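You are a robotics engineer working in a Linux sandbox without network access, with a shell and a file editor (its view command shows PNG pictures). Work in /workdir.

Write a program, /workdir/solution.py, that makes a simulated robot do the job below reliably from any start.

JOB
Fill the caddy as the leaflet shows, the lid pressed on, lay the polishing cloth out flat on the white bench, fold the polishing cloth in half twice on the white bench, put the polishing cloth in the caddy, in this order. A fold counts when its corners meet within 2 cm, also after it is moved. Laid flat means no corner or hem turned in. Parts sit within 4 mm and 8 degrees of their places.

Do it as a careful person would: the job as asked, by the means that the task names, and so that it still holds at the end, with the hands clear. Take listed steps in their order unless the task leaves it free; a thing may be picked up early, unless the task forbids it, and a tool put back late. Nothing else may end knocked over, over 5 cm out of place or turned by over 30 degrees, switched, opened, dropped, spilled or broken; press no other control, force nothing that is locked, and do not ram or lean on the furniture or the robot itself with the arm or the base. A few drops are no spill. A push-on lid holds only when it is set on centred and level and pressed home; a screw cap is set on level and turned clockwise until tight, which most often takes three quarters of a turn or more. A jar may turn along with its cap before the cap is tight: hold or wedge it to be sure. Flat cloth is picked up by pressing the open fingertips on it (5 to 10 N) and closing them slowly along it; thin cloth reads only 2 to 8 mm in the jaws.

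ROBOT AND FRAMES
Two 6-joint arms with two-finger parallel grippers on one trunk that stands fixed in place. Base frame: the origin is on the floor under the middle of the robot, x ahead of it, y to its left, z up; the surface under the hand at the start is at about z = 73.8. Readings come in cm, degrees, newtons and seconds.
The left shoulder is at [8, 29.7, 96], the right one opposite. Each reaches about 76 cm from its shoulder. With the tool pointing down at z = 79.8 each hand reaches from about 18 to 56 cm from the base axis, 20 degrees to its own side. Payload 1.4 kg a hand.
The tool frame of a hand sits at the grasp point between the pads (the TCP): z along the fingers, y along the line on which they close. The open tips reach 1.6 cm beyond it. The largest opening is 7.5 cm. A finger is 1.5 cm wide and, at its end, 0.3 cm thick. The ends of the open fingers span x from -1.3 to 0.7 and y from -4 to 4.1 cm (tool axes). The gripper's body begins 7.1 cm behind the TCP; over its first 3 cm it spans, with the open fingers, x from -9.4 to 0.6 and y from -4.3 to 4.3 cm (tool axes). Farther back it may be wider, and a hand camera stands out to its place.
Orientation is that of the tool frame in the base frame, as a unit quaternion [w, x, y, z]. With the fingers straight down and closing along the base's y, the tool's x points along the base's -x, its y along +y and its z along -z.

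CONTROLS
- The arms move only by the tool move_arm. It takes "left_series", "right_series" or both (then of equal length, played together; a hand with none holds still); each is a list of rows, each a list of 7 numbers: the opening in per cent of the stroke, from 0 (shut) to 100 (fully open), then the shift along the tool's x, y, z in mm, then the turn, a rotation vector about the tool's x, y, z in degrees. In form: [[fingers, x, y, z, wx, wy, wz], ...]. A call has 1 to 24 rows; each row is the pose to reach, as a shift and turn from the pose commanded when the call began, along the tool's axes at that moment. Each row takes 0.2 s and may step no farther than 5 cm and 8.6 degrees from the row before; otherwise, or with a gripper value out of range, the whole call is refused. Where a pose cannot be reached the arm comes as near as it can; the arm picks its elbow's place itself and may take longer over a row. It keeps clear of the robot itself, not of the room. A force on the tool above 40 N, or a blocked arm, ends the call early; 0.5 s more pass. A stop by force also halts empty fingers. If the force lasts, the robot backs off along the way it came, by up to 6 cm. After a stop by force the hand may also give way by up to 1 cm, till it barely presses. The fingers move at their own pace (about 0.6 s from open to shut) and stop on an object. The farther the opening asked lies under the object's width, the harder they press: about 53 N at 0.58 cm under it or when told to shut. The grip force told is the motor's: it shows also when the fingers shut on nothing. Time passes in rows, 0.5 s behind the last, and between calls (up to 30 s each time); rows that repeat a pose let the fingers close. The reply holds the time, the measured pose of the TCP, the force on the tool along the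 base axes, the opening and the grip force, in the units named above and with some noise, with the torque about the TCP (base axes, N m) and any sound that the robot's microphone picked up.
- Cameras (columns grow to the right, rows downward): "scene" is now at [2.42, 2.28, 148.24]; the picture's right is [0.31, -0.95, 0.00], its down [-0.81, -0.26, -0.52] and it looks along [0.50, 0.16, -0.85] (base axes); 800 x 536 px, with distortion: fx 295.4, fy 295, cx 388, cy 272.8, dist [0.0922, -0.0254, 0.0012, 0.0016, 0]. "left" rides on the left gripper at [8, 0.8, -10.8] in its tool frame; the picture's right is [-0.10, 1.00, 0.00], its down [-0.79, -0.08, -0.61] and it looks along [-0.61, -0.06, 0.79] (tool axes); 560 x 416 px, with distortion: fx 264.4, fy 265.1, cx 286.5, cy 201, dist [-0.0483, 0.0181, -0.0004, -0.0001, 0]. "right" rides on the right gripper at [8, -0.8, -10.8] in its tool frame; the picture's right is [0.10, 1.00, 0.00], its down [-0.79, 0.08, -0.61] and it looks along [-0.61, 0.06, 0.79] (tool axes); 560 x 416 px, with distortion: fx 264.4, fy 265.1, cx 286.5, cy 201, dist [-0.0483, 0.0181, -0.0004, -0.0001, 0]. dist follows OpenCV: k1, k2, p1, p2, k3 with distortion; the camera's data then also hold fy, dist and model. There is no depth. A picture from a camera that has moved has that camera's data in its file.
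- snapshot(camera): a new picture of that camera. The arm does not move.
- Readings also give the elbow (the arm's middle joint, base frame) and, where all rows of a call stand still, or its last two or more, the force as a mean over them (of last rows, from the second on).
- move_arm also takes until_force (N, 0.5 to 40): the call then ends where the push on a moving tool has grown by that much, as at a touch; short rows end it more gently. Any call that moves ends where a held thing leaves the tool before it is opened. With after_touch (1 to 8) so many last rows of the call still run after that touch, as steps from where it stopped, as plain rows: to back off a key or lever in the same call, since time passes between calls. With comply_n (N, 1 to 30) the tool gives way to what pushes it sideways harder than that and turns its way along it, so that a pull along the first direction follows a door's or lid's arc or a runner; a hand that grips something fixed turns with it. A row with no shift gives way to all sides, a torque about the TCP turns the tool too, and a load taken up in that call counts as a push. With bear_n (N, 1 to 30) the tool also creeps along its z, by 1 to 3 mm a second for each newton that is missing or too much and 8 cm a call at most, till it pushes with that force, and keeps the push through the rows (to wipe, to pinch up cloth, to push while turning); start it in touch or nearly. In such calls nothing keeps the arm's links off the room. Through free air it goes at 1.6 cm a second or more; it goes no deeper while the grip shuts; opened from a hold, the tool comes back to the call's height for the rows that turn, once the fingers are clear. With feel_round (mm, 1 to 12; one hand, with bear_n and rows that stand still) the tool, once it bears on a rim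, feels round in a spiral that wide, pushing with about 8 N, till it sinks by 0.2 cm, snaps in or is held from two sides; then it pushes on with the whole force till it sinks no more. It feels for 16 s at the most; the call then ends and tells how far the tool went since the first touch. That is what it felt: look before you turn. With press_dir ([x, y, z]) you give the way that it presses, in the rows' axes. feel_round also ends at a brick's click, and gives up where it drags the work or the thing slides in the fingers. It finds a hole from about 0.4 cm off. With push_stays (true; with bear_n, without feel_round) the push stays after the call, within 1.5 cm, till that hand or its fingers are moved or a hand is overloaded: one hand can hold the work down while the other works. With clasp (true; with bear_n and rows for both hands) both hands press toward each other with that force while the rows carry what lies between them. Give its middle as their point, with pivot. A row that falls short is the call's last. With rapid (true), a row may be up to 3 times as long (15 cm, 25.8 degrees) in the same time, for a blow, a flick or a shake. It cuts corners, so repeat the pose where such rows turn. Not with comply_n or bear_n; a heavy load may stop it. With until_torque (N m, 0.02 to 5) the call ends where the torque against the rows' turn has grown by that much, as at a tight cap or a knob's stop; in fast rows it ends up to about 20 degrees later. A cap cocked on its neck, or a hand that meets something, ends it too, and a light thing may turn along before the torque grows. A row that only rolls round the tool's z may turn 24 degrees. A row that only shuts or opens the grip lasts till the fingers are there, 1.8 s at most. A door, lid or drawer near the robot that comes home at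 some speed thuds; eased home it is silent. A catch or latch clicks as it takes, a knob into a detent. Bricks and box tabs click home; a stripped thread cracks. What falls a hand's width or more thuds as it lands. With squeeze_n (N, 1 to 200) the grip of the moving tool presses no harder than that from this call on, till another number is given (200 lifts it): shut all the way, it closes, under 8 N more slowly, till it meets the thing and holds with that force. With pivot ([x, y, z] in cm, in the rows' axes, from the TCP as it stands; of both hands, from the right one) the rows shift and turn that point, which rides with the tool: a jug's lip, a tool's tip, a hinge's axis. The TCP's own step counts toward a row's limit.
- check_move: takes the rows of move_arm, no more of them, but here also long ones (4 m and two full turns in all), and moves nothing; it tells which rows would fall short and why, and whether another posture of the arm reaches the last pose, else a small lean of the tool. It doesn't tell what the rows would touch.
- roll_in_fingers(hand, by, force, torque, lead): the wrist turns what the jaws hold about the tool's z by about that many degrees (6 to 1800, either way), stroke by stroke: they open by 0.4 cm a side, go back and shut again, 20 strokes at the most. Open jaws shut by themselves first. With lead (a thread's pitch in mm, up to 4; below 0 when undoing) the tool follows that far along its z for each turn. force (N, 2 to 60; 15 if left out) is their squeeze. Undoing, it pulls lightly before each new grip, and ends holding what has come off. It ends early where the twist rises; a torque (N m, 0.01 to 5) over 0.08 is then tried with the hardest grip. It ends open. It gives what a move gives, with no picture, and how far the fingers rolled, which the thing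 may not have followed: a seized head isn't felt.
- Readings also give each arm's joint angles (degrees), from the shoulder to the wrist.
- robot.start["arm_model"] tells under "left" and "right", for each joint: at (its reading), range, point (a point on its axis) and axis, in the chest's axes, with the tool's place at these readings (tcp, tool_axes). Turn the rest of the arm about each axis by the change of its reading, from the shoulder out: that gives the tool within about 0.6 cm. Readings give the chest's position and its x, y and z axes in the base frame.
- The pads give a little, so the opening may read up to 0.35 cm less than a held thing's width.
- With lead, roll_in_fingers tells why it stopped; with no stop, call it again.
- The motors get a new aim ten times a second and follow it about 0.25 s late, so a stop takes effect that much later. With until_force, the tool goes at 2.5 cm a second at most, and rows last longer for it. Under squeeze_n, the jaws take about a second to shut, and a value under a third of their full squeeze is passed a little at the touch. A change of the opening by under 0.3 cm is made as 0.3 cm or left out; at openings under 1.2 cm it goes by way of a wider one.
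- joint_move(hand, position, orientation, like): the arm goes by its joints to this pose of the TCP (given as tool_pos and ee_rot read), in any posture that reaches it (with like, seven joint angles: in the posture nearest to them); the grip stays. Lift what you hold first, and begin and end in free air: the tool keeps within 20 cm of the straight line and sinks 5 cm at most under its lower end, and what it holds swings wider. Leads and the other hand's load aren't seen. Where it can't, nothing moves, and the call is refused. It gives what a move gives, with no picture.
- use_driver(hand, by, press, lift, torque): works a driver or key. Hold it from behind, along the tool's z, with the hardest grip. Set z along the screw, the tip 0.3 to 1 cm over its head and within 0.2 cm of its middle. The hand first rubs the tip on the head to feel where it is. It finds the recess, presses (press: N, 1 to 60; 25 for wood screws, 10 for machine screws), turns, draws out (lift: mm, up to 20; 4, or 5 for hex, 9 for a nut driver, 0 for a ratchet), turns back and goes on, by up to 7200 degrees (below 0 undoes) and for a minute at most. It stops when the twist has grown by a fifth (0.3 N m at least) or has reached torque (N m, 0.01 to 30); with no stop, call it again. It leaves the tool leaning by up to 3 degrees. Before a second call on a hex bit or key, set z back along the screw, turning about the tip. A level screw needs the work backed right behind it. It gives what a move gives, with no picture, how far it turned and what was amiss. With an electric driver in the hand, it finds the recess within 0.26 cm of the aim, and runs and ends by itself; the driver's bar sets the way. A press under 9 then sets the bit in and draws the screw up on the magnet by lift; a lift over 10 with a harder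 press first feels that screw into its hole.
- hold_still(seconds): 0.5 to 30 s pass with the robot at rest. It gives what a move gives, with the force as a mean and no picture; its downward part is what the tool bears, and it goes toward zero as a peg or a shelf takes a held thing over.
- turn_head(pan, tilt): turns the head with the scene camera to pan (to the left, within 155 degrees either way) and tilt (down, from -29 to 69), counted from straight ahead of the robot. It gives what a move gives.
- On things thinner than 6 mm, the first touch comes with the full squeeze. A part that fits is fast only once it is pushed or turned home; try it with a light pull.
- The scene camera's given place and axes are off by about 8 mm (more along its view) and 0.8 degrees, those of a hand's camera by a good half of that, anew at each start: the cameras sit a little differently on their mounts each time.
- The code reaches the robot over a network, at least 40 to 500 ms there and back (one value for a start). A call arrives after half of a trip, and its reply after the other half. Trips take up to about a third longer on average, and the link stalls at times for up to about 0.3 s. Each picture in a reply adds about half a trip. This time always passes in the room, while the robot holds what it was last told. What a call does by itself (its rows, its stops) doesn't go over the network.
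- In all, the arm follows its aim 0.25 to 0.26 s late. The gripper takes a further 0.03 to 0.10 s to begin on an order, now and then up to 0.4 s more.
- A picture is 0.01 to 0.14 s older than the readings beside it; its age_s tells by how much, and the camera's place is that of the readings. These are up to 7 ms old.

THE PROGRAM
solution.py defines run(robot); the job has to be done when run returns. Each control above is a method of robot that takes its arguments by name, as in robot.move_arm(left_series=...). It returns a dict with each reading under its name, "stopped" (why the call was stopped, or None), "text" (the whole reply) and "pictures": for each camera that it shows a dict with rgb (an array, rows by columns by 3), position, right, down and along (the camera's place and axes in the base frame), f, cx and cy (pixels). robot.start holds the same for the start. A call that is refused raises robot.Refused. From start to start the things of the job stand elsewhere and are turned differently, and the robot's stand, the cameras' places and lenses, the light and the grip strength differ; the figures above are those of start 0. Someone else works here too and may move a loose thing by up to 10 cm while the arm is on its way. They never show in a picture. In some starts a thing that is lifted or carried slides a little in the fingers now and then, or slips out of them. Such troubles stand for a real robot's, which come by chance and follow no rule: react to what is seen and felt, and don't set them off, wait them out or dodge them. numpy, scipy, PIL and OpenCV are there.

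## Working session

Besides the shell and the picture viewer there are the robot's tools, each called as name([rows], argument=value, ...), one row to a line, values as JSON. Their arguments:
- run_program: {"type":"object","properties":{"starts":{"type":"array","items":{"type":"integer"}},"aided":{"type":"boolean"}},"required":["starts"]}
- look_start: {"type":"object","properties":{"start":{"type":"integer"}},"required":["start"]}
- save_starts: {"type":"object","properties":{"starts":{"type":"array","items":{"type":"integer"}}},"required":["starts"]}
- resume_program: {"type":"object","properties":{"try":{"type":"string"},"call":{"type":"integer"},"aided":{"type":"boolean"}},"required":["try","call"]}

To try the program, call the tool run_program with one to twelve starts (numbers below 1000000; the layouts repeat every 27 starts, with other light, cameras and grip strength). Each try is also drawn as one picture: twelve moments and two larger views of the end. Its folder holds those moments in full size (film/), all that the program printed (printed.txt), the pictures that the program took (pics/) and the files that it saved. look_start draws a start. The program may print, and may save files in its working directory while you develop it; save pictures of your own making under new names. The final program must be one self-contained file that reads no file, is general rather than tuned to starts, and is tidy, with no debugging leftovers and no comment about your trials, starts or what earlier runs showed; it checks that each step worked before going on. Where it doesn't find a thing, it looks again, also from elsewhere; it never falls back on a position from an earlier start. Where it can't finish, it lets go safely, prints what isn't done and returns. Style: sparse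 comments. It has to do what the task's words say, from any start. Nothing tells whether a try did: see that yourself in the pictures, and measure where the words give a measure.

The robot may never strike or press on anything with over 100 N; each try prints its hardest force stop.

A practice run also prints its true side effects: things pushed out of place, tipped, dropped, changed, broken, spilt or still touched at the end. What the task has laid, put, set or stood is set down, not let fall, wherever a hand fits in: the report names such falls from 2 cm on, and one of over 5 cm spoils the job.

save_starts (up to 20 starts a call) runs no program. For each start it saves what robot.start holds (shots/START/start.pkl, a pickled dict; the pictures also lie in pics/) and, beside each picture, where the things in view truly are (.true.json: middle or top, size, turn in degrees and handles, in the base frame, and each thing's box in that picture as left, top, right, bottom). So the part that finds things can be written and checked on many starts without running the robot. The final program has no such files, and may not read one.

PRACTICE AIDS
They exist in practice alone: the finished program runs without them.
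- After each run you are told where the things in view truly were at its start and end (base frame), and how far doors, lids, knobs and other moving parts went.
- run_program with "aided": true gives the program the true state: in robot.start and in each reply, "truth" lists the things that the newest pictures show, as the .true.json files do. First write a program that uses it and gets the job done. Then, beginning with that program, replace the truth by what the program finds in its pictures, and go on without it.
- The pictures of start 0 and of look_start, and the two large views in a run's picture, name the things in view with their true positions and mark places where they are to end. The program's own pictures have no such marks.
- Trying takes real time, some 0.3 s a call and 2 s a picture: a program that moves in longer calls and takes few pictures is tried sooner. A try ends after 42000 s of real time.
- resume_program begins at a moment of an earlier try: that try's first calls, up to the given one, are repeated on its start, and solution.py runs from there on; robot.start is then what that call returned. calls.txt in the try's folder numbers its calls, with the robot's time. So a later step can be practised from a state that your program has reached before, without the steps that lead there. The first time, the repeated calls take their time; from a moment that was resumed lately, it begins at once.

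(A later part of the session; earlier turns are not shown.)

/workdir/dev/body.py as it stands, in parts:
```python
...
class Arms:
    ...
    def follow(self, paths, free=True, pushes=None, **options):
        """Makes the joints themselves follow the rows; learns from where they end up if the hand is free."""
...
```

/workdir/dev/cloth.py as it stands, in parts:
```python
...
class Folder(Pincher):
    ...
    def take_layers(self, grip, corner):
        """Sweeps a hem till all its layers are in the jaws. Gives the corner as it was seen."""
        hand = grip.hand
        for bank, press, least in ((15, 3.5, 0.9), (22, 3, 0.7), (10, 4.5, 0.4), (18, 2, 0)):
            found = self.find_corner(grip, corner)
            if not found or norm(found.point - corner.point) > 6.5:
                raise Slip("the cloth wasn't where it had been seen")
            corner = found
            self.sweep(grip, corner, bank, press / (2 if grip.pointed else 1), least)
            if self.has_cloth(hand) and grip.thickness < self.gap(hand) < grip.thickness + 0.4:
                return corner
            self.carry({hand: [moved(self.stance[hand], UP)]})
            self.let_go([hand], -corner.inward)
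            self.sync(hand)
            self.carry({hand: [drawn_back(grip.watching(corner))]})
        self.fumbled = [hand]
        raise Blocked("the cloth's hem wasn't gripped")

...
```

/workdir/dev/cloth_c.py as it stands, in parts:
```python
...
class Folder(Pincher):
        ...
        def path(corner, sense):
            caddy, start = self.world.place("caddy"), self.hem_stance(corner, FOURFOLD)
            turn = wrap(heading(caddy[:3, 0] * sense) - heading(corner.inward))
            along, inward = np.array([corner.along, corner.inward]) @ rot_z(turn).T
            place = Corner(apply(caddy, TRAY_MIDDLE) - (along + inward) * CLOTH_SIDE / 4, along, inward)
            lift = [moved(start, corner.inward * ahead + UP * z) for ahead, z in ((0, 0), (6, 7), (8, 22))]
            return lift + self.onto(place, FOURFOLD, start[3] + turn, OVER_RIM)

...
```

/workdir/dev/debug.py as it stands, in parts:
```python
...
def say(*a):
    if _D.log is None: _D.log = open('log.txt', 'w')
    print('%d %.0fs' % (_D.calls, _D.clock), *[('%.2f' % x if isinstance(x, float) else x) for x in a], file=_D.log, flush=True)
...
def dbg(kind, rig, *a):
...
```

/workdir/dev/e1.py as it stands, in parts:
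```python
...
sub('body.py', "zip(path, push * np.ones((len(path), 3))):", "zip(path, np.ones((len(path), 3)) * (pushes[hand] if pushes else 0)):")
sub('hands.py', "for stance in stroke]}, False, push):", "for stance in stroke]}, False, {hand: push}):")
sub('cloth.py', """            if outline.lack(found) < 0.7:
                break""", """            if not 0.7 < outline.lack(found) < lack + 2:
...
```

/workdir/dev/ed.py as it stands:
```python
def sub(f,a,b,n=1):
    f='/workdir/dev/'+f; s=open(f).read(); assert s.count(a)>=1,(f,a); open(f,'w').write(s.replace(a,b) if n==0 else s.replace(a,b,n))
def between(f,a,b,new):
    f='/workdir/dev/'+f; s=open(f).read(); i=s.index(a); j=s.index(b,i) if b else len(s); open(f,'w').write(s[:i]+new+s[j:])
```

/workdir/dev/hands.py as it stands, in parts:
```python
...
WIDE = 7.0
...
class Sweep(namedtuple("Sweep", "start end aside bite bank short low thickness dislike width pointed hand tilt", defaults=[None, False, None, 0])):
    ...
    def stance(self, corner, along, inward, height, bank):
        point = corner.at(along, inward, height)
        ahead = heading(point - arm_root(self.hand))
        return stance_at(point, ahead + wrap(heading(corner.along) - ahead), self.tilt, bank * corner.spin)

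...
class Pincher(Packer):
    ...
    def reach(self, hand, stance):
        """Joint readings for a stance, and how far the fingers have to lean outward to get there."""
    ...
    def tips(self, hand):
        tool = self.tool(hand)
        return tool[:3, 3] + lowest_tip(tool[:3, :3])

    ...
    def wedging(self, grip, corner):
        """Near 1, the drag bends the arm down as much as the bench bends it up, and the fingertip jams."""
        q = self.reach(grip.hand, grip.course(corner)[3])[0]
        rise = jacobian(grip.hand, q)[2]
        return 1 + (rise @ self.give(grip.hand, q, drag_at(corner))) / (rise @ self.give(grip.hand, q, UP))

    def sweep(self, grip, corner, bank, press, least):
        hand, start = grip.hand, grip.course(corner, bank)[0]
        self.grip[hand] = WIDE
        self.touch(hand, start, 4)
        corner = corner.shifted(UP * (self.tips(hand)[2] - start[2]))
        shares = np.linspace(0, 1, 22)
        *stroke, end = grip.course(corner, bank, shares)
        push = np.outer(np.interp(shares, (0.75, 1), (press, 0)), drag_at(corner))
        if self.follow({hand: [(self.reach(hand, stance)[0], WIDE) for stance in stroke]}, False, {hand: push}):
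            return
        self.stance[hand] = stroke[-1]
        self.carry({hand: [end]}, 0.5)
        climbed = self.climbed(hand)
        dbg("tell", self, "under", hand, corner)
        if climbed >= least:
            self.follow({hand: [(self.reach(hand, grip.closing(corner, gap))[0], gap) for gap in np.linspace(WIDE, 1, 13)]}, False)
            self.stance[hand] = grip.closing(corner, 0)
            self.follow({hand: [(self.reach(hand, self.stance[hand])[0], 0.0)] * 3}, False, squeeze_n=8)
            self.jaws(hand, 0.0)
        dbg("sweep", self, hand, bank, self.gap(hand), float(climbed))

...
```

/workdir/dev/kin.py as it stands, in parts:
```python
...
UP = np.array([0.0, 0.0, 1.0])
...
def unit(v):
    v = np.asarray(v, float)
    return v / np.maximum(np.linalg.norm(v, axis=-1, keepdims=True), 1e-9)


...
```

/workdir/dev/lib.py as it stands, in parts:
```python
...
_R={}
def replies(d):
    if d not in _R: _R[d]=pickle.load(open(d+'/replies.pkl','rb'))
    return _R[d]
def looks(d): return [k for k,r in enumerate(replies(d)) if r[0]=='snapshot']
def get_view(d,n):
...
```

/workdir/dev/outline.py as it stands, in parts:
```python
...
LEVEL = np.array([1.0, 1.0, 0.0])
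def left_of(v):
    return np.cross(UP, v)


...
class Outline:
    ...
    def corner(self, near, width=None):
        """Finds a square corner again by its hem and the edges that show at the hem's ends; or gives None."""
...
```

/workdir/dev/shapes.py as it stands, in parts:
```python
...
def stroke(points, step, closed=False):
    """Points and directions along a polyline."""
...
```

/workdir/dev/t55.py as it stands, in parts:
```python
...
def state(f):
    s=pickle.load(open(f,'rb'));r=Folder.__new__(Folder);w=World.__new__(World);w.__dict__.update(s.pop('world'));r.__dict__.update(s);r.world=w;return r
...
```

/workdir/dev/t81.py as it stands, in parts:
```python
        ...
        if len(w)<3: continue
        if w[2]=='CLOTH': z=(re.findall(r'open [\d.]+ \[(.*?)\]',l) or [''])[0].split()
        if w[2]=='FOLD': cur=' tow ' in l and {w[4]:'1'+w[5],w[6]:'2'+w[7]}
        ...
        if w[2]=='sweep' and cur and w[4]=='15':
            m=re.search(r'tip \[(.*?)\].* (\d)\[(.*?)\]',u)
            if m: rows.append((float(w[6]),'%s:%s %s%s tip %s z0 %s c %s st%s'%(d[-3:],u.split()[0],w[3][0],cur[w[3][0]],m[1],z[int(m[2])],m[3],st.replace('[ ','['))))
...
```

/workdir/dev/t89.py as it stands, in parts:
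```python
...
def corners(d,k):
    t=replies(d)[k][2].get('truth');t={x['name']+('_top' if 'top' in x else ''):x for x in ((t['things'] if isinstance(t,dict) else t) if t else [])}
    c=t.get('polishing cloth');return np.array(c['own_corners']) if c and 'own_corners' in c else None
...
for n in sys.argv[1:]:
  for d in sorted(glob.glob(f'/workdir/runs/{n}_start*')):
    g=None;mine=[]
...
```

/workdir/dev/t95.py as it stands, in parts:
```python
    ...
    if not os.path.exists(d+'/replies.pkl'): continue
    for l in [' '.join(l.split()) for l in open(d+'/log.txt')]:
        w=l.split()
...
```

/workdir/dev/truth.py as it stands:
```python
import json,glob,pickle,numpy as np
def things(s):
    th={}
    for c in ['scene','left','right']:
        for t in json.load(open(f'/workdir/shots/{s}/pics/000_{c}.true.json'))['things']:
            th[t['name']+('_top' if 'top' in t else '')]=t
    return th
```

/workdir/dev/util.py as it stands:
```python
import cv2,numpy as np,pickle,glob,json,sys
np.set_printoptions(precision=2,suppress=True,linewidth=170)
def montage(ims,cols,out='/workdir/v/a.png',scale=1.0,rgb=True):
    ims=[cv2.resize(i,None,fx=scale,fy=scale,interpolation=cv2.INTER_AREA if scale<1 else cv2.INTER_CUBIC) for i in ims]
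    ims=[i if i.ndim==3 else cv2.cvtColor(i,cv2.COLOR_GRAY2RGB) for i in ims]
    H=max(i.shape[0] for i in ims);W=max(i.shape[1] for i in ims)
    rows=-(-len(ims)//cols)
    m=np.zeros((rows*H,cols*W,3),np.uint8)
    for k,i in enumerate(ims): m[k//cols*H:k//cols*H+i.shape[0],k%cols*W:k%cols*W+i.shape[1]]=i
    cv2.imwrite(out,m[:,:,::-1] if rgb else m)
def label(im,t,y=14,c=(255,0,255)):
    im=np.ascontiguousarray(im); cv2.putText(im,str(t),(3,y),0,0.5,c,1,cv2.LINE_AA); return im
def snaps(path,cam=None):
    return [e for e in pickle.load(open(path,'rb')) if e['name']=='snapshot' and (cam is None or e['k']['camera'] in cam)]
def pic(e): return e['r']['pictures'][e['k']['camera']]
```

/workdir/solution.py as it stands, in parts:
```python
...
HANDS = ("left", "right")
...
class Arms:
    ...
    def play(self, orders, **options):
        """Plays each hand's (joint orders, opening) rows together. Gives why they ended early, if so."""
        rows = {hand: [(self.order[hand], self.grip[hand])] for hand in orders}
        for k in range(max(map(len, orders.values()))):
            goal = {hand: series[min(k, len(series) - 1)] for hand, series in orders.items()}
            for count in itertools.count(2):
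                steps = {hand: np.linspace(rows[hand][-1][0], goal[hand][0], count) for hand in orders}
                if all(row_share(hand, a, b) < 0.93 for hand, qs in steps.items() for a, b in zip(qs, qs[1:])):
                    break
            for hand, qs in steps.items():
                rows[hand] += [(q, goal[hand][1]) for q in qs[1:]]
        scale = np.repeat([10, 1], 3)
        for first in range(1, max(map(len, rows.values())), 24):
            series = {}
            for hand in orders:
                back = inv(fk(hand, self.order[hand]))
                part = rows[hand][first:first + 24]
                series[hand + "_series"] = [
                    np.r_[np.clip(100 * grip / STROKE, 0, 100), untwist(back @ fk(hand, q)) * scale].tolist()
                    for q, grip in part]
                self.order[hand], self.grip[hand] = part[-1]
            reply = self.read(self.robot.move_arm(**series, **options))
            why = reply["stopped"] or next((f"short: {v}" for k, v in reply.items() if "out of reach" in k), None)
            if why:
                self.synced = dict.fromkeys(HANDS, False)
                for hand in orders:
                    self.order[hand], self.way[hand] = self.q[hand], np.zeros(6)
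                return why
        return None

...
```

```bash
cd /workdir/dev && cat > t96.py <<'E'
from lib import *
import lib,re
from t89b import corners
np.set_printoptions(precision=1,suppress=True,linewidth=220,formatter={'float':lambda x:'%.1f'%x})
rows=[]
for n in sys.argv[1:]:
  for d in sorted(glob.glob(f'/workdir/runs/{n}_start*')):
    if not os.path.exists(d+'/replies.pkl'): continue
    kind=0;S={}
    for l in [' '.join(l.split()) for l in open(d+'/log.txt')]:
        w=l.split()
        if len(w)<4: continue
        if w[2]=='CLOTH':
            if kind==1 and w[3]=='1' and len(S)==2:
                P=corners(d,max(k for k in looks(d) if k<=int(w[0])))
                for h,o in (('left','right'),('right','left')):
                    i,j=S[h][0],S[o][0];m=(2*i-j)%4;al=unit((P[j]-P[i])*LEVEL);iw=left_of(al)*(-1 if left_of(al)[0]>0 else 1)
                    rows.append((S[h][1],S[h][2],S[h][3],S[h][4],np.array([al,iw,UP])@(P[i]-P[m]),h[0]+str(list(S).index(h)+1),'%s:%s'%(d[-3:],w[0]),z[i],z[m]))
            z=(re.findall(r'open [\d.]+ \[(.*?)\]',l) or [''])[0].split();kind=0
        if w[2]=='FOLD': kind=1 if ' tow ' in l else 2;S={}
        if w[2]=='T' and w[4]=='under': u=l
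        if w[2]=='sweep' and kind==1:
            m=re.search(r' (\d)\[(.*?)\]',u)
            if m: S[w[3]]=(int(m[1]),float(w[6]),w[4],w[5],np.array(m[2].split(),float))
    lib._R.clear()
for r in sorted(rows,key=by_score): print(*r)
E
sed -n 1,6p t89.py > t89b.py; python t96.py 135 129
```

```text
0.0 18 0.26 [0.2 0.4 0.2] [0.8 0.1 2.4] r2 218:763 0.2 0.5
0.0 18 0.20 [-0.1 1.4 1.9] [-0.6 0.1 -0.2] r2 219:730 0.5 1.
0.0 18 0.22 [0.4 1.8 2.6] [0.4 -0.4 0.2] l2 222:384 1.7 1.6
0.0 18 0.19 [1.8 1.9 2.6] [1.5 -1.0 -0.4] l2 222:980 1.7 0.5
0.0 18 0.20 [0.6 1.1 0.0] [-1.4 -1.2 0.9] l2 223:487 0. 0.9
0.0 18 0.20 [1.1 2.4 0.0] [0.0 1.5 1.2] l2 223:1040 0. 1.2
0.0 18 0.24 [0.1 2.8 0.2] [0.8 0.5 2.0] l2 225:482 0.2 1.4
0.0 18 0.24 [0.3 2.8 0.1] [0.6 -1.8 1.1] l1 225:857 0.5 2.3
0.0 18 0.24 [-0.3 1.9 0.3] [-0.3 1.6 1.7] r2 227:577 0.1 1.8
0.0 18 0.26 [0.4 2.0 0.2] [-0.0 1.5 0.9] l1 198:458 0.1 1.9
0.0 18 0.20 [0.7 0.6 0.8] [0.9 -0.8 0.2] l2 213:471 0.9 1.5
0.0 18 0.22 [-0.6 0.7 0.1] [-0.6 1.2 0.7] r1 213:471 0.4 1.9
0.4 18 0.18 [-0.0 1.8 2.3] [0.7 -2.0 0.1] r2 218:1173 1.5 0.1
0.4 10 0.22 [0.3 1.4 2.7] [0.3 0.2 0.9] r2 221:728 0.7 1.1
0.6 18 0.22 [-0.8 1.2 1.5] [0.0 0.0 0.2] r2 216:432 0.1 1.8
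0.6 18 0.26 [2.1 2.5 2.7] [1.0 -0.3 0.3] r2 225:857 1.3 0.2
0.6 18 0.26 [0.9 1.4 0.4] [0.1 1.2 2.2] r2 198:458 0.1 0.1
0.7 22 0.20 [0.2 1.1 2.0] [0.9 -1.0 0.4] l1 217:786 1.3 1.2
0.7 10 0.20 [1.4 2.0 2.3] [0.9 0.1 0.4] l2 205:426 1.3 0.1
0.8 10 0.20 [0.6 1.8 1.7] [0.7 -0.2 0.1] l1 202:357 1.2 0.5
0.9 15 0.20 [-0.2 0.9 2.0] [0.1 -1.1 1.2] r1 223:487 0.1 0.1
0.9 22 0.24 [1.1 1.6 0.4] [1.1 -0.6 1.8] l1 227:577 0.1 0.1
0.9 15 0.21 [-0.2 0.9 2.2] [0.9 -1.0 0.3] l1 196:545 0.4 0.1
1.0 10 0.20 [0.1 0.9 0.5] [0.5 -0.7 0.2] l1 217:407 0.2 0.1
1.0 15 0.19 [-0.4 0.7 0.7] [-0.9 0.5 -0.4] r1 221:406 0.1 2.1
1.0 15 0.19 [0.2 1.7 0.3] [-0.3 0.5 1.0] r1 225:482 0.1 0.1
1.0 15 0.20 [-0.9 1.2 0.2] [-0.9 1.3 -0.7] r1 205:426 0.4 1.3
1.1 15 0.19 [0.2 0.7 0.1] [-0.4 1.4 0.0] r1 222:384 0.1 2.1
1.1 15 0.20 [0.2 1.6 1.4] [-0.6 0.9 1.4] r1 224:493 0.1 0.4
1.1 15 0.22 [-0.0 0.7 2.7] [-0.6 -0.2 1.1] l1 207:544 0.8 0.
1.2 15 0.20 [0.3 1.2 1.9] [0.8 -0.9 -0.6] l1 219:730 0.2 0.7
1.2 15 0.20 [0.0 1.5 1.1] [0.1 -0.4 0.3] l2 224:493 0. 0.
1.2 15 0.20 [0.1 0.4 0.5] [0.1 -0.5 0.2] l2 224:870 0.4 0.6
1.2 15 0.21 [0.5 2.1 2.4] [0.1 -0.2 0.1] r1 224:870 1.4 0.
1.3 15 0.20 [-1.2 0.6 0.5] [-0.6 0.6 0.8] r2 217:786 0.1 1.8
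1.3 15 0.20 [0.2 0.9 1.1] [0.7 -0.4 1.0] l1 217:1082 0.7 0.2
1.3 15 0.20 [0.2 0.2 1.5] [0.8 -0.1 0.2] l1 200:403 0.8 1.2
1.3 15 0.21 [0.5 -0.2 1.5] [0.2 0.0 0.3] l1 211:345 0.6 1.2
1.4 15 0.20 [-1.0 0.7 0.8] [-0.8 0.8 0.5] r2 217:1082 0.1 0.1
1.4 15 0.18 [0.9 0.6 1.4] [-0.4 -0.5 0.6] l1 218:462 0.1 0.1
1.4 15 0.19 [0.3 1.0 0.8] [0.8 -0.1 1.0] l2 221:406 0.1 0.3
1.4 15 0.20 [-0.3 0.6 0.6] [-0.2 0.1 0.8] r1 223:1040 0. 0.
1.4 15 0.21 [-0.3 0.9 0.7] [-0.4 0.3 1.3] r2 196:545 0.1 0.5
1.4 15 0.20 [-0.2 1.2 1.2] [-1.4 -0.3 0.1] r2 202:357 0.4 1.9
1.4 15 0.20 [0.0 1.7 1.3] [0.3 0.6 -0.1] l1 212:366 0.1 1.7
1.4 15 0.20 [0.1 0.6 1.0] [0.5 0.1 0.6] r2 212:366 0.5 0.1
1.5 10 0.19 [0.6 -0.1 1.6] [0.4 -0.0 0.2] l1 216:432 0.1 1.6
1.5 15 0.19 [0.2 -0.5 0.7] [0.8 -0.4 0.1] l2 216:861 0.7 0.6
1.5 15 0.20 [-0.6 0.5 1.3] [-0.0 -0.2 0.2] r2 217:407 0.3 2.1
1.5 15 0.19 [0.1 0.3 0.1] [0.1 0.6 1.5] r1 222:980 0.1 0.2
1.5 15 0.20 [-0.3 0.3 1.0] [0.1 0.1 0.2] r2 200:403 0.1 1.4
1.5 15 0.22 [-0.2 1.1 1.5] [0.2 0.6 -0.1] r2 207:544 1.2 2.2
1.6 15 0.19 [0.0 0.5 1.6] [-2.1 -0.9 1.0] l1 221:728 0.3 2.3
1.7 15 0.21 [-0.9 0.4 1.3] [-0.7 0.2 0.1] r2 211:345 0.3 1.
1.8 15 0.19 [-0.5 0.2 1.6] [-0.2 -0.4 1.3] r1 216:861 0.3 0.1
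1.8 15 0.22 [-0.1 0.8 1.0] [-0.2 0.1 0.7] l1 218:1173 0.6 0.4
2.0 15 0.18 [-0.2 0.3 1.9] [0.0 -1.8 0.0] r2 218:462 0.4 0.5
2.0 15 0.18 [0.3 1.1 2.2] [-0.7 -1.1 0.1] l1 218:763 0.4 0.9
```

```bash
cd /workdir/dev && python - <<'E'
from ed import *
between('hands.py','        if self.follow({hand: [(self.reach(hand, stance)[0], WIDE) for stance in stroke]}','        self.stance[hand] = stroke[-1]','''        for part in np.array_split(np.arange(len(stroke)), 4 if self.wedging(grip, corner) > 0.5 else 1):
            if self.follow({hand: [(self.reach(hand, stroke[k])[0], WIDE) for k in part]}, False, {hand: push[part]}):
                return
            push += UP * 1.8 * max(0, (self.tips(hand) - stroke[part[-1]][:3]) @ corner.along - 0.8)
            dbg("lag", self, float((self.tips(hand) - stroke[part[-1]][:3]) @ corner.along), self.state[hand + "_wrist_force"][2])
''')
sub('cloth.py','((15, 3.5, 0.9), (22, 3, 0.7), (10, 4.5, 0.4), (18, 2, 0))','((15, 3.5, 0.8), (10, 4.5, 0.5), (22, 3, 0), (18, 2, 0))')
open('cdbg.py','a').write("def dbg_lag(rig, lag, f): say('  lag', lag, f)\n")
E
./lg 135 218 1210 1250 "follow|observe" 170 | cut -c1-170; echo; ./lg 135 219 1000 1400 "follow|observe|route|touch|half|pinch|hold|close|corner" 150 | cut -c1-150 | head -60
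```

```text
1210 2459s follow r n10 [-0.56 0.48 0.66 -0.42 0.78 -0.84] 
1210 2459s route left 60 0.30 [2.6 1.17]
1211 2463s follow l n18 [ 0.35 -0.26 0.13 -0.04 -0.67 -0.14] 
1212 2466s follow l n7 [ 0.09 0.16 0.06 0.37 -0.06 0.3 ] 
1212 2466s touch left [-0.12 0.21 -0.16]
1213 2467s follow l n3 [ 0.11 0.44 -0.28 0.39 0.07 -0.2 ] 
1214 2468s follow l n3 [ 0.03 -0.39 -0.17 0.67 0.28 -0.01] 
1215 2469s touch left [0. 0.14 0.34]
1217 2478s follow l n36 [ 0.31 -0.46 0.74 0.21 0.55 0.7 ] 
1217 2478s shoved [-0.1 0.6 0.4]
1218 2479s follow l n3 [ 0.12 0.39 0.42 -1.1 0.1 0.33] 
1218 2479s route left 60 0.30 [0.63 2.6 ]
1219 2484s follow l n20 [-0.37 0.2 -0.17 -0.56 1.24 -0.14] 
1220 2484s obs None caddy 0.83 err [-1.36 -0.08 -0.05]
1220 2484s obs None stand 1.00 err [-1.11 -0.13 -0.05]
1220 2484s CLOTH 2 area 0.26 flaw 1.18 [1.5 0.4 0.2 0.7] 1.20 0.40 open 0.26 [0.1 0.1 2.5 2. ] MEET [0.4 1.9] all 4.3 xy 3.9
1220 2484s STAGE s1220
1220 2484s FOLD 4.47 r t12 a0 at [35 -4] in 58 pin t46
1220 2484s watch 3.73
1220 2484s route right 55 0.80 [2.6 2.6]
1221 2491s follow r n22 [-0.28 0.21 -0.35 0.37 -0.06 0.4 ] 
1222 2491s V right eye [-11.0 -0.4 17.1] w 3.8 true 3.8 MEET [0.4 1.9] all 4.3 xy 3.9 C [35.3 -4.9 74.3 58.6 -1.0]
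1222 2491s watch 3.70
1222 2491s route right 54 0.80 [2.6 2.6]
1223 2497s follow r n22 [ 2. -0.86 -0.27 0.06 -1.25 1.4 ] 
1223 2497s route left 47 0.80 [2.6 2.6]
1224 2501s follow l n15 [ 0.29 0. 0. 0.13 -0.92 0.28] 
1225 2501s V left eye [-11.0 -0.4 17.1] w 2.8 true 0.5 MEET [0.4 1.9] all 4.3 xy 3.9 C [35.3 -4.9 74.3 -31.4 1.0]
1225 2501s route right 51 0.30 [ 2.6 -10.08]
1226 2505s ! {'right': 'row 18 (row 18: the arm would meet the other arm; short by 0.6 cm and 0.0 degrees)'}
1226 2505s follow r n21 [-11.99 -8.69 -0.66 4.71 2.42 -8.78] short: row 18 (row 18: the arm would meet the other arm; short by 0.6 cm and 0.0 degrees)
1227 2506s follow r n1 [-0.34 -0.03 0.21 15.98 0.1 -0.11] short: row 2 (row 2: the arm would meet the other arm; short by 1.9 cm and 5.0 degrees)
1227 2506s route right 12 0.30 [ -4.84 -10.14]
1228 2507s follow r n8 [-12.11 -6.91 -0.35 -3.4 2.5 -8.86] short: row 1 (row 1: the arm would meet the other arm; short by 0.4 cm and 1.0 degrees)
1229 2509s follow r n1 [-0.48 0.1 0.65 7.51 2.93 -3.79] 
1229 2509s route right 15 0.30 [ -4.57 -10.34]
1230 2510s follow r n11 [-12.23 -6.01 0.24 -18.11 6.45 -12.81] short: row 3 (row 3: the arm would meet the other arm; short by 1.4 cm and 2.0 degrees)
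1231 2512s follow r n1 [-0.47 0.26 1.29 8.05 5.57 -3.2 ] 
1231 2512s route right 23 0.30 [-4.46 -9.33]
1232 2513s follow r n19 [-12.68 -4.9 1.45 -30.19 14.24 -16.25] short: row 4 (row 4: the arm would meet the other arm; short by 1.2 cm and 2.0 degrees)
1233 2515s follow r n1 [-0.19 0.32 1.49 6.76 5.47 -2.29] 
1233 2515s SLIP the right hand didn't get to the cloth
1233 2515s route left 48 0.09 [-4.66 2.6 ]
1234 2519s ! {'stopped': 'stopped in row 17 (left hand): the force on the tool passed its limit at 40 N (the readings are f
1234 2519s follow l n44 [ 13.48 65.95 -4.07 -39.98 22.75 -23.65] stopped in row 17 (left hand): the force on the tool passed its limit at 40 N (the readings are fr
1234 2519s route left 64 0.07 [-3.86 2.6 ]
1236 2528s follow l n35 [ 23.04 2.11 -2.77 3.49 -18.71 16.56] 
1237 2528s route right 51 0.80 [2.6 2.6]
1239 2539s ! {'right': 'row 22 (row 22: joint 4 at its end (1 is at the shoulder); short by 1.3 cm and 1.0 degrees)'}
1239 2539s follow r n47 [-33.26 29.6 -16.12 7.35 39.2 -26.68] short: row 22 (row 22: joint 4 at its end (1 is at the shoulder); short by 1.3 cm and 1.0 degrees)
1240 2541s follow r n1 [-1.43 0.02 -0.05 -2.43 1.28 -0.84] 
1240 2541s route right 26 0.80 [2.6 2.6]
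1241 2544s follow r n15 [ 0.88 -0.36 -0.36 -0.2 -0.54 0.45] 
1243 2545s obs None caddy 0.87 err [-1.36 -0.09 -0.05]
1243 2545s obs None stand 1.00 err [-1.11 -0.13 -0.05]
1243 2545s CLOTH 2 area 0.26 flaw 1.19 [1.5 0.4 0.2 0.7] 1.20 0.40 open 0.26 [0.1 0.1 2.5 2. ] MEET [0.4 1.9] all 4.3 xy 3.9
1243 2545s STAGE s1243
1243 2545s FOLD 9.34 r t12 a0 at [35 -4] in 58 pin t46
1243 2545s lay 8.36 r [15 28]>[15 28] roll -11>11 tilt 0 bank 0 lean 0
1243 2545s watch 3.60
1243 2545s route left 15 0.80 [2.6 2.6]
1244 2579s follow l n13 [ 0.83 -0.46 0.02 0.18 -0.74 0.3 ] 
1245 2580s route right 41 0.80 [2.6 2.6]
1246 2584s follow r n17 [ 0.1 -0.45 0.39 -0.32 -0.14 0.39] 
1247 2584s V right eye [-11.1 -0.6 17.1] w 3.4 true 3.8 MEET [0.4 1.9] all 4.3 xy 3.9 C [35.3 -4.9 74.3 58.4 -1.0]
1247 2584s watch 3.70
1247 2584s route right 55 0.80 [2.6 2.6]
1248 2589s follow r n22 [-2.24 0.19 -0.25 0.11 1.92 -2.12] 
1248 2589s route left 48 0.80 [2.6 2.6]
1249 2594s follow l n18 [ 0.03 0.15 -0.57 0.62 -0.19 0.01] 
1250 2594s V left eye [-10.9 -0.5 17.2] w 2.8 true 0.5 MEET [0.4 1.9] all 4.3 xy 3.9 C [35.3 -4.9 74.3 -31.6 1.0]
1250 2594s route right 53 0.30 [ 2.6 -9.95]

1000 2355s follow r n1 [-0.08 0.17 -0.66 -0.12 0.15 -0.03] 
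1002 2358s follow r n2 [ 0.01 -0.03 0.03 -0.18 -0.2 0.15] 
1002 2358s pinch r 1.1/3 0.23 [34. 35. -3.] 
1002 2358s route left 63 0.25 [ 2.6 -1.47]
1003 2363s follow l n19 [ 0.16 0.02 -0.44 -0.01 0.32 0. ] 
1005 2366s follow l n8 [-0.22 0.26 1.7 -1.06 -0.24 -0.03] 
1005 2366s touch left [-0.48 -0.26 -1.08]
1006 2368s follow l n3 [-0.14 -0.01 -0.61 0.83 -0.01 -0.01] 
1007 2369s follow l n3 [-0.05 -0.31 -0.21 1.31 -0.05 0.06] 
1008 2370s touch left [-0.47 -0.11 0.09]
1013 2378s follow l n1 [ 0.54 0.73 -0.71 -0.7 1.64 0.33] 
1015 2381s follow l n2 [ 0.08 0.52 -0.16 0.02 0.19 0.47] 
1015 2381s pinch l 1.1/1 0.08 [14. 24. -2.] 
1016 2386s follow l n22 [ 0.07 -0.25 0.66 0.12 -0.37 0.6 ] r n22 [ 0.1 -0.36 0.35 -0.96 -0.02 0.33] 
1017 2388s follow l n1 [-0.5 0.39 -0.55 0.54 -0.37 0.24] r n1 [ 0.08 -0.31 0.53 -1.04 0.67 0.31] 
1018 2389s follow l n1 [-0.75 -0.29 0.65 -0.31 -1.09 -0.06] r n1 [ 0.57 -0.44 0.92 -2.36 0.39 0.43] 
1018 2389s stretch 26.30 24.54
1019 2390s follow l n1 [-0.15 0.68 -0.35 0.27 -1.18 -0.14] r n1 [ 0.12 0.6 0.16 -0.97 0.37 0.42] 
1019 2390s lay -5.73 l [-5 25]>[35 25] roll 77>72 tilt 24 bank 0 lean 8 r [-5 50]>[35 50] roll 18>58 tilt 35 bank 0 lean 4
1021 2398s follow l n26 [-0.22 -0.21 -0.32 -0.45 -1.42 -0.01] r n26 [ 0.08 0.29 -0.85 -1.52 0.34 0.19] 
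1024 2409s follow l n27 [-0.63 0.58 0.81 0.11 -0.11 -0.29] r n27 [ 0.35 0.09 -0.7 0.48 0.53 0.05] 
1026 2413s follow l n11 [ 0.02 1.33 -1.3 1.11 0.4 -0.05] r n11 [-0.05 1.11 -0.64 1.28 -0.23 0.06] 
1026 2413s route left 64 0.80 [2.6 2.6]
1027 2418s follow l n20 [ 0.72 -0.33 0.21 0.34 0.18 0.27] 
1027 2418s route right 65 0.80 [2.6 2.6]
1028 2423s follow r n20 [-0.82 -0.37 0.31 0.48 -0.25 -0.1 ] 
1029 2423s obs None caddy 0.95 err [-0.84 -0.14 -0.01]
1029 2423s obs None stand 0.96 err [-0.69 -0.21 -0.01]
1029 2423s CLOTH 0 area 0.90 flaw 2.17 [ 0.5 -2.5 -2.8 -0.6] 3.30 0.50 open 0.90 [1.3 1.4 1. 0.1] 
1029 2423s hold 3.00 5.04 l [ 7.7 56.5] 9.00 r [37.9 56.2] 9.00
1029 2423s hold 3.00 11.61 l [37.9 56.2] 9.00 r [ 7.7 56.5] 9.00
1029 2423s hold 2.21 0.60 l [ 9.8 27.4] 9.00 r [ 7.7 56.5] 9.00
1029 2423s hold 2.21 inf l [ 7.7 56.5] 9.00 r [ 9.8 27.4] 9.00
1029 2423s route left 48 0.30 [2.6 1.14]
1030 2431s follow l n23 [-0.3 0.07 0.43 -0.28 0.78 -0.56] 
1030 2431s route right 41 0.30 [2.6 1.27]
1031 2435s follow r n13 [0.4 0.12 0.13 0.74 0.16 0.33] 
1032 2435s obs left stand 0.91 err [-0.68 -0.24 0. ]
1032 2435s corner [0.5 0.1] seen-true [-2.9 -3.4 -0. ]
1033 2435s corner [0.4 0.1] seen-true [-0.1 -0.2 -1.2]
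1034 2439s follow l n8 [-0.09 0.19 -0.23 0.48 0.3 0.06] 
1034 2439s touch left [-0.09 0.08 -0.06]
1035 2440s follow l n3 [-0.15 -0.32 -0.04 0.26 0.02 -0.04] 
1036 2441s touch left [-0.04 -0.03 0.11]
1037 2444s follow r n8 [ 0.23 -0.06 0.35 0.02 -0.04 -0.1 ] 
1037 2444s touch right [-0.28 -0.06 -0.1 ]
1038 2445s follow r n3 [-0.06 0.44 -0.33 0.46 0.01 -0.09] 
1039 2447s follow r n3 [ 0.16 -0.51 -0.41 0.61 0.06 0.1 ] 
1040 2448s touch right [0.09 0.13 0.28]
1045 2455s follow l n1 [-0.32 -0.13 0.24 0.4 0. -0.24] r n1 [-0.06 0.01 0.14 -0.34 0.16 0.14] 
1047 2458s follow l n2 [-0.44 0.16 0.15 0.27 -0.02 0.24] r n2 [ 0.08 -0.09 0.66 -0.79 -0.06 0.16] 
1047 2458s pinch l 1.2/0 0.23 [-102. 24. 0.] r 1.3/2 0.20 [82. 24. 0.] 
1048 2463s follow l n20 [-0.39 -0.15 0.25 0.58 0.17 0.12] r n20 [-0.05 0.38 -0.87 0.12 -0.01 0.08] 
1049 2464s follow l n1 [-0.63 0.23 0.32 -0.16 -0.61 -0.23] r n1 [ 0.28 0.21 -0.42 -0.5 0.08 0.13] 
1050 2466s follow l n1 [-0.77 -0.07 -0.7 0.95 -0.81 0.23] r n1 [ 0.59 0.86 -0.53 -0.92 0.88 0.06] 
1050 2466s stretch 21.60 19.78
1051 2467s follow l n1 [-0.26 0.05 -0.11 0.17 -0.78 -0.05] r n1 [ 0.18 0.29 -0.23 -1.01 0.43 0.3 ] 
1051 2467s lay 8.00 l [-8 27]>[33 27] roll -72>-85 tilt 24 bank -30 lean 36 r [-8 47]>[33 47] roll -0>42 tilt 24 bank 40 lean 40
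1053 2504s follow l n28 [-0.54 -0.16 -0.13 0.37 -1.24 -0.24] r n28 [-0.03 0.22 -0.64 -1.87 0.48 -0.07] 
1056 2516s follow l n27 [-0.57 0.01 0.31 0.09 -1.01 0.23] r n27 [ 0.52 0.3 -0.23 0.98 0.45 -0.01] 
```

```bash
cd /workdir/dev && cat > t97.py <<'E'
from lib import *
import lib,collections
T=collections.Counter();N=collections.Counter()
for d in sorted(glob.glob(f'/workdir/runs/{sys.argv[1]}_start*')):
    L=collections.defaultdict(list)
    for l in open(d+'/log.txt'):
        w=l.split()
        if len(w)>2 and w[0].isdigit(): L[int(w[0])].append(w[2]+('1' if ' tow ' in l else ''))
    t0=0;k0=0;tot=collections.Counter()
    for k,(name,kw,r) in enumerate(replies(d)):
        if name=='snapshot': tot['pics']+=1
        if 'clock' not in r or name=='snapshot': continue
        dt=r['clock']-t0;t0=r['clock']
        if name=='move_arm':
            n=max(len(kw.get(h+'_series') or []) for h in HANDS);tot['rows']+=n*.2;tot['calls']+=1;x=dt-n*.2-.5
            tags=sum((L[j] for j in range(k0,k)),[])
            key=next((t for t in ('SITE','FOLD1','FOLD','hold','lay','watch','route') if t in tags),'other');T[key]+=x;N[key]+=1;tot['extra']+=x
        else: tot[name]+=dt
        k0=k
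    print(d[-3:],round(t0),{k:round(v) for k,v in tot.items()},'real',round(os.path.getmtime(d+'/log.txt')-min(os.path.getmtime(f) for f in glob.glob(d+'/pics/*'))));lib._R.clear()
print({k:(round(T[k]),N[k]) for k in T})
E
python t97.py 135; ls /workdir/runs/135_start221 | grep -v -E "jpg|pkl"; ls -l --time-style=full-iso /workdir/runs/135_start2*/printed.txt | awk '{print $7,$9}' | cut -c1-8,34-60 | xargs; ls -l --time-style=full-iso /workdir/solution.py
```

```text
216 1934 {'start': 0, 'pics': 181, 'rows': 1148, 'calls': 767, 'extra': 354, 'joint_move': 15, 'hold_still': 34} real 1799153230
217 2586 {'start': 0, 'pics': 244, 'rows': 1475, 'calls': 908, 'extra': 600, 'joint_move': 12, 'hold_still': 45} real 1799154455
218 2913 {'start': 0, 'pics': 296, 'rows': 1668, 'calls': 1048, 'extra': 655, 'joint_move': 25, 'hold_still': 41} real 1799154509
219 3136 {'start': 0, 'pics': 223, 'rows': 1480, 'calls': 1015, 'extra': 1080, 'joint_move': 18, 'hold_still': 51} real 1799155114
220 309 {'start': 0, 'pics': 60, 'rows': 173, 'calls': 96, 'extra': 85, 'joint_move': 3} real 1799149172
221 1792 {'start': 0, 'pics': 181, 'rows': 1016, 'calls': 628, 'extra': 424, 'joint_move': 6, 'hold_still': 32} real 1799152773
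222 2719 {'start': 0, 'pics': 217, 'rows': 1482, 'calls': 1055, 'extra': 631, 'joint_move': 22, 'hold_still': 56} real 1799155148
223 2386 {'start': 0, 'pics': 227, 'rows': 1356, 'calls': 891, 'extra': 542, 'joint_move': 9, 'hold_still': 35} real 1799153848
224 1871 {'start': 0, 'pics': 181, 'rows': 1136, 'calls': 773, 'extra': 298, 'joint_move': 11, 'hold_still': 40} real 1799153133
225 2569 {'start': 0, 'pics': 237, 'rows': 1320, 'calls': 924, 'extra': 735, 'joint_move': 12, 'hold_still': 39} real 1799155097
226 114 {'start': 0, 'pics': 21, 'rows': 70, 'calls': 28, 'extra': 26, 'joint_move': 4} real 1799148915
227 2949 {'start': 0, 'pics': 206, 'rows': 1452, 'calls': 1089, 'extra': 887, 'joint_move': 16, 'hold_still': 50} real 1799155095
{'other': (3162, 7665), 'route': (594, 1041), 'SITE': (847, 31), 'lay': (885, 178), 'hold': (275, 94), 'FOLD1': (73, 28), 'FOLD': (397, 69), 'watch': (83, 116)}
calls.txt
film
film.png
log.txt
pics
printed.txt
solution.py
12:47:10135_start216/printed.txt 13:07:34135_start217/printed.txt 13:08:28135_start218/printed.txt 13:18:34135_start219/printed.txt 11:39:32135_start220/printed.txt 12:39:32135_start221/printed.txt 13:19:08135_start222/printed.txt 12:57:28135_start223/printed.txt 12:45:32135_start224/printed.txt 13:18:16135_start225/printed.txt 11:35:14135_start226/printed.txt 13:18:14135_start227/printed.txt
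-rw-r--r-- 1 agent agent 172707 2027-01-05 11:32:38.318675902 +0000 /workdir/solution.py
```

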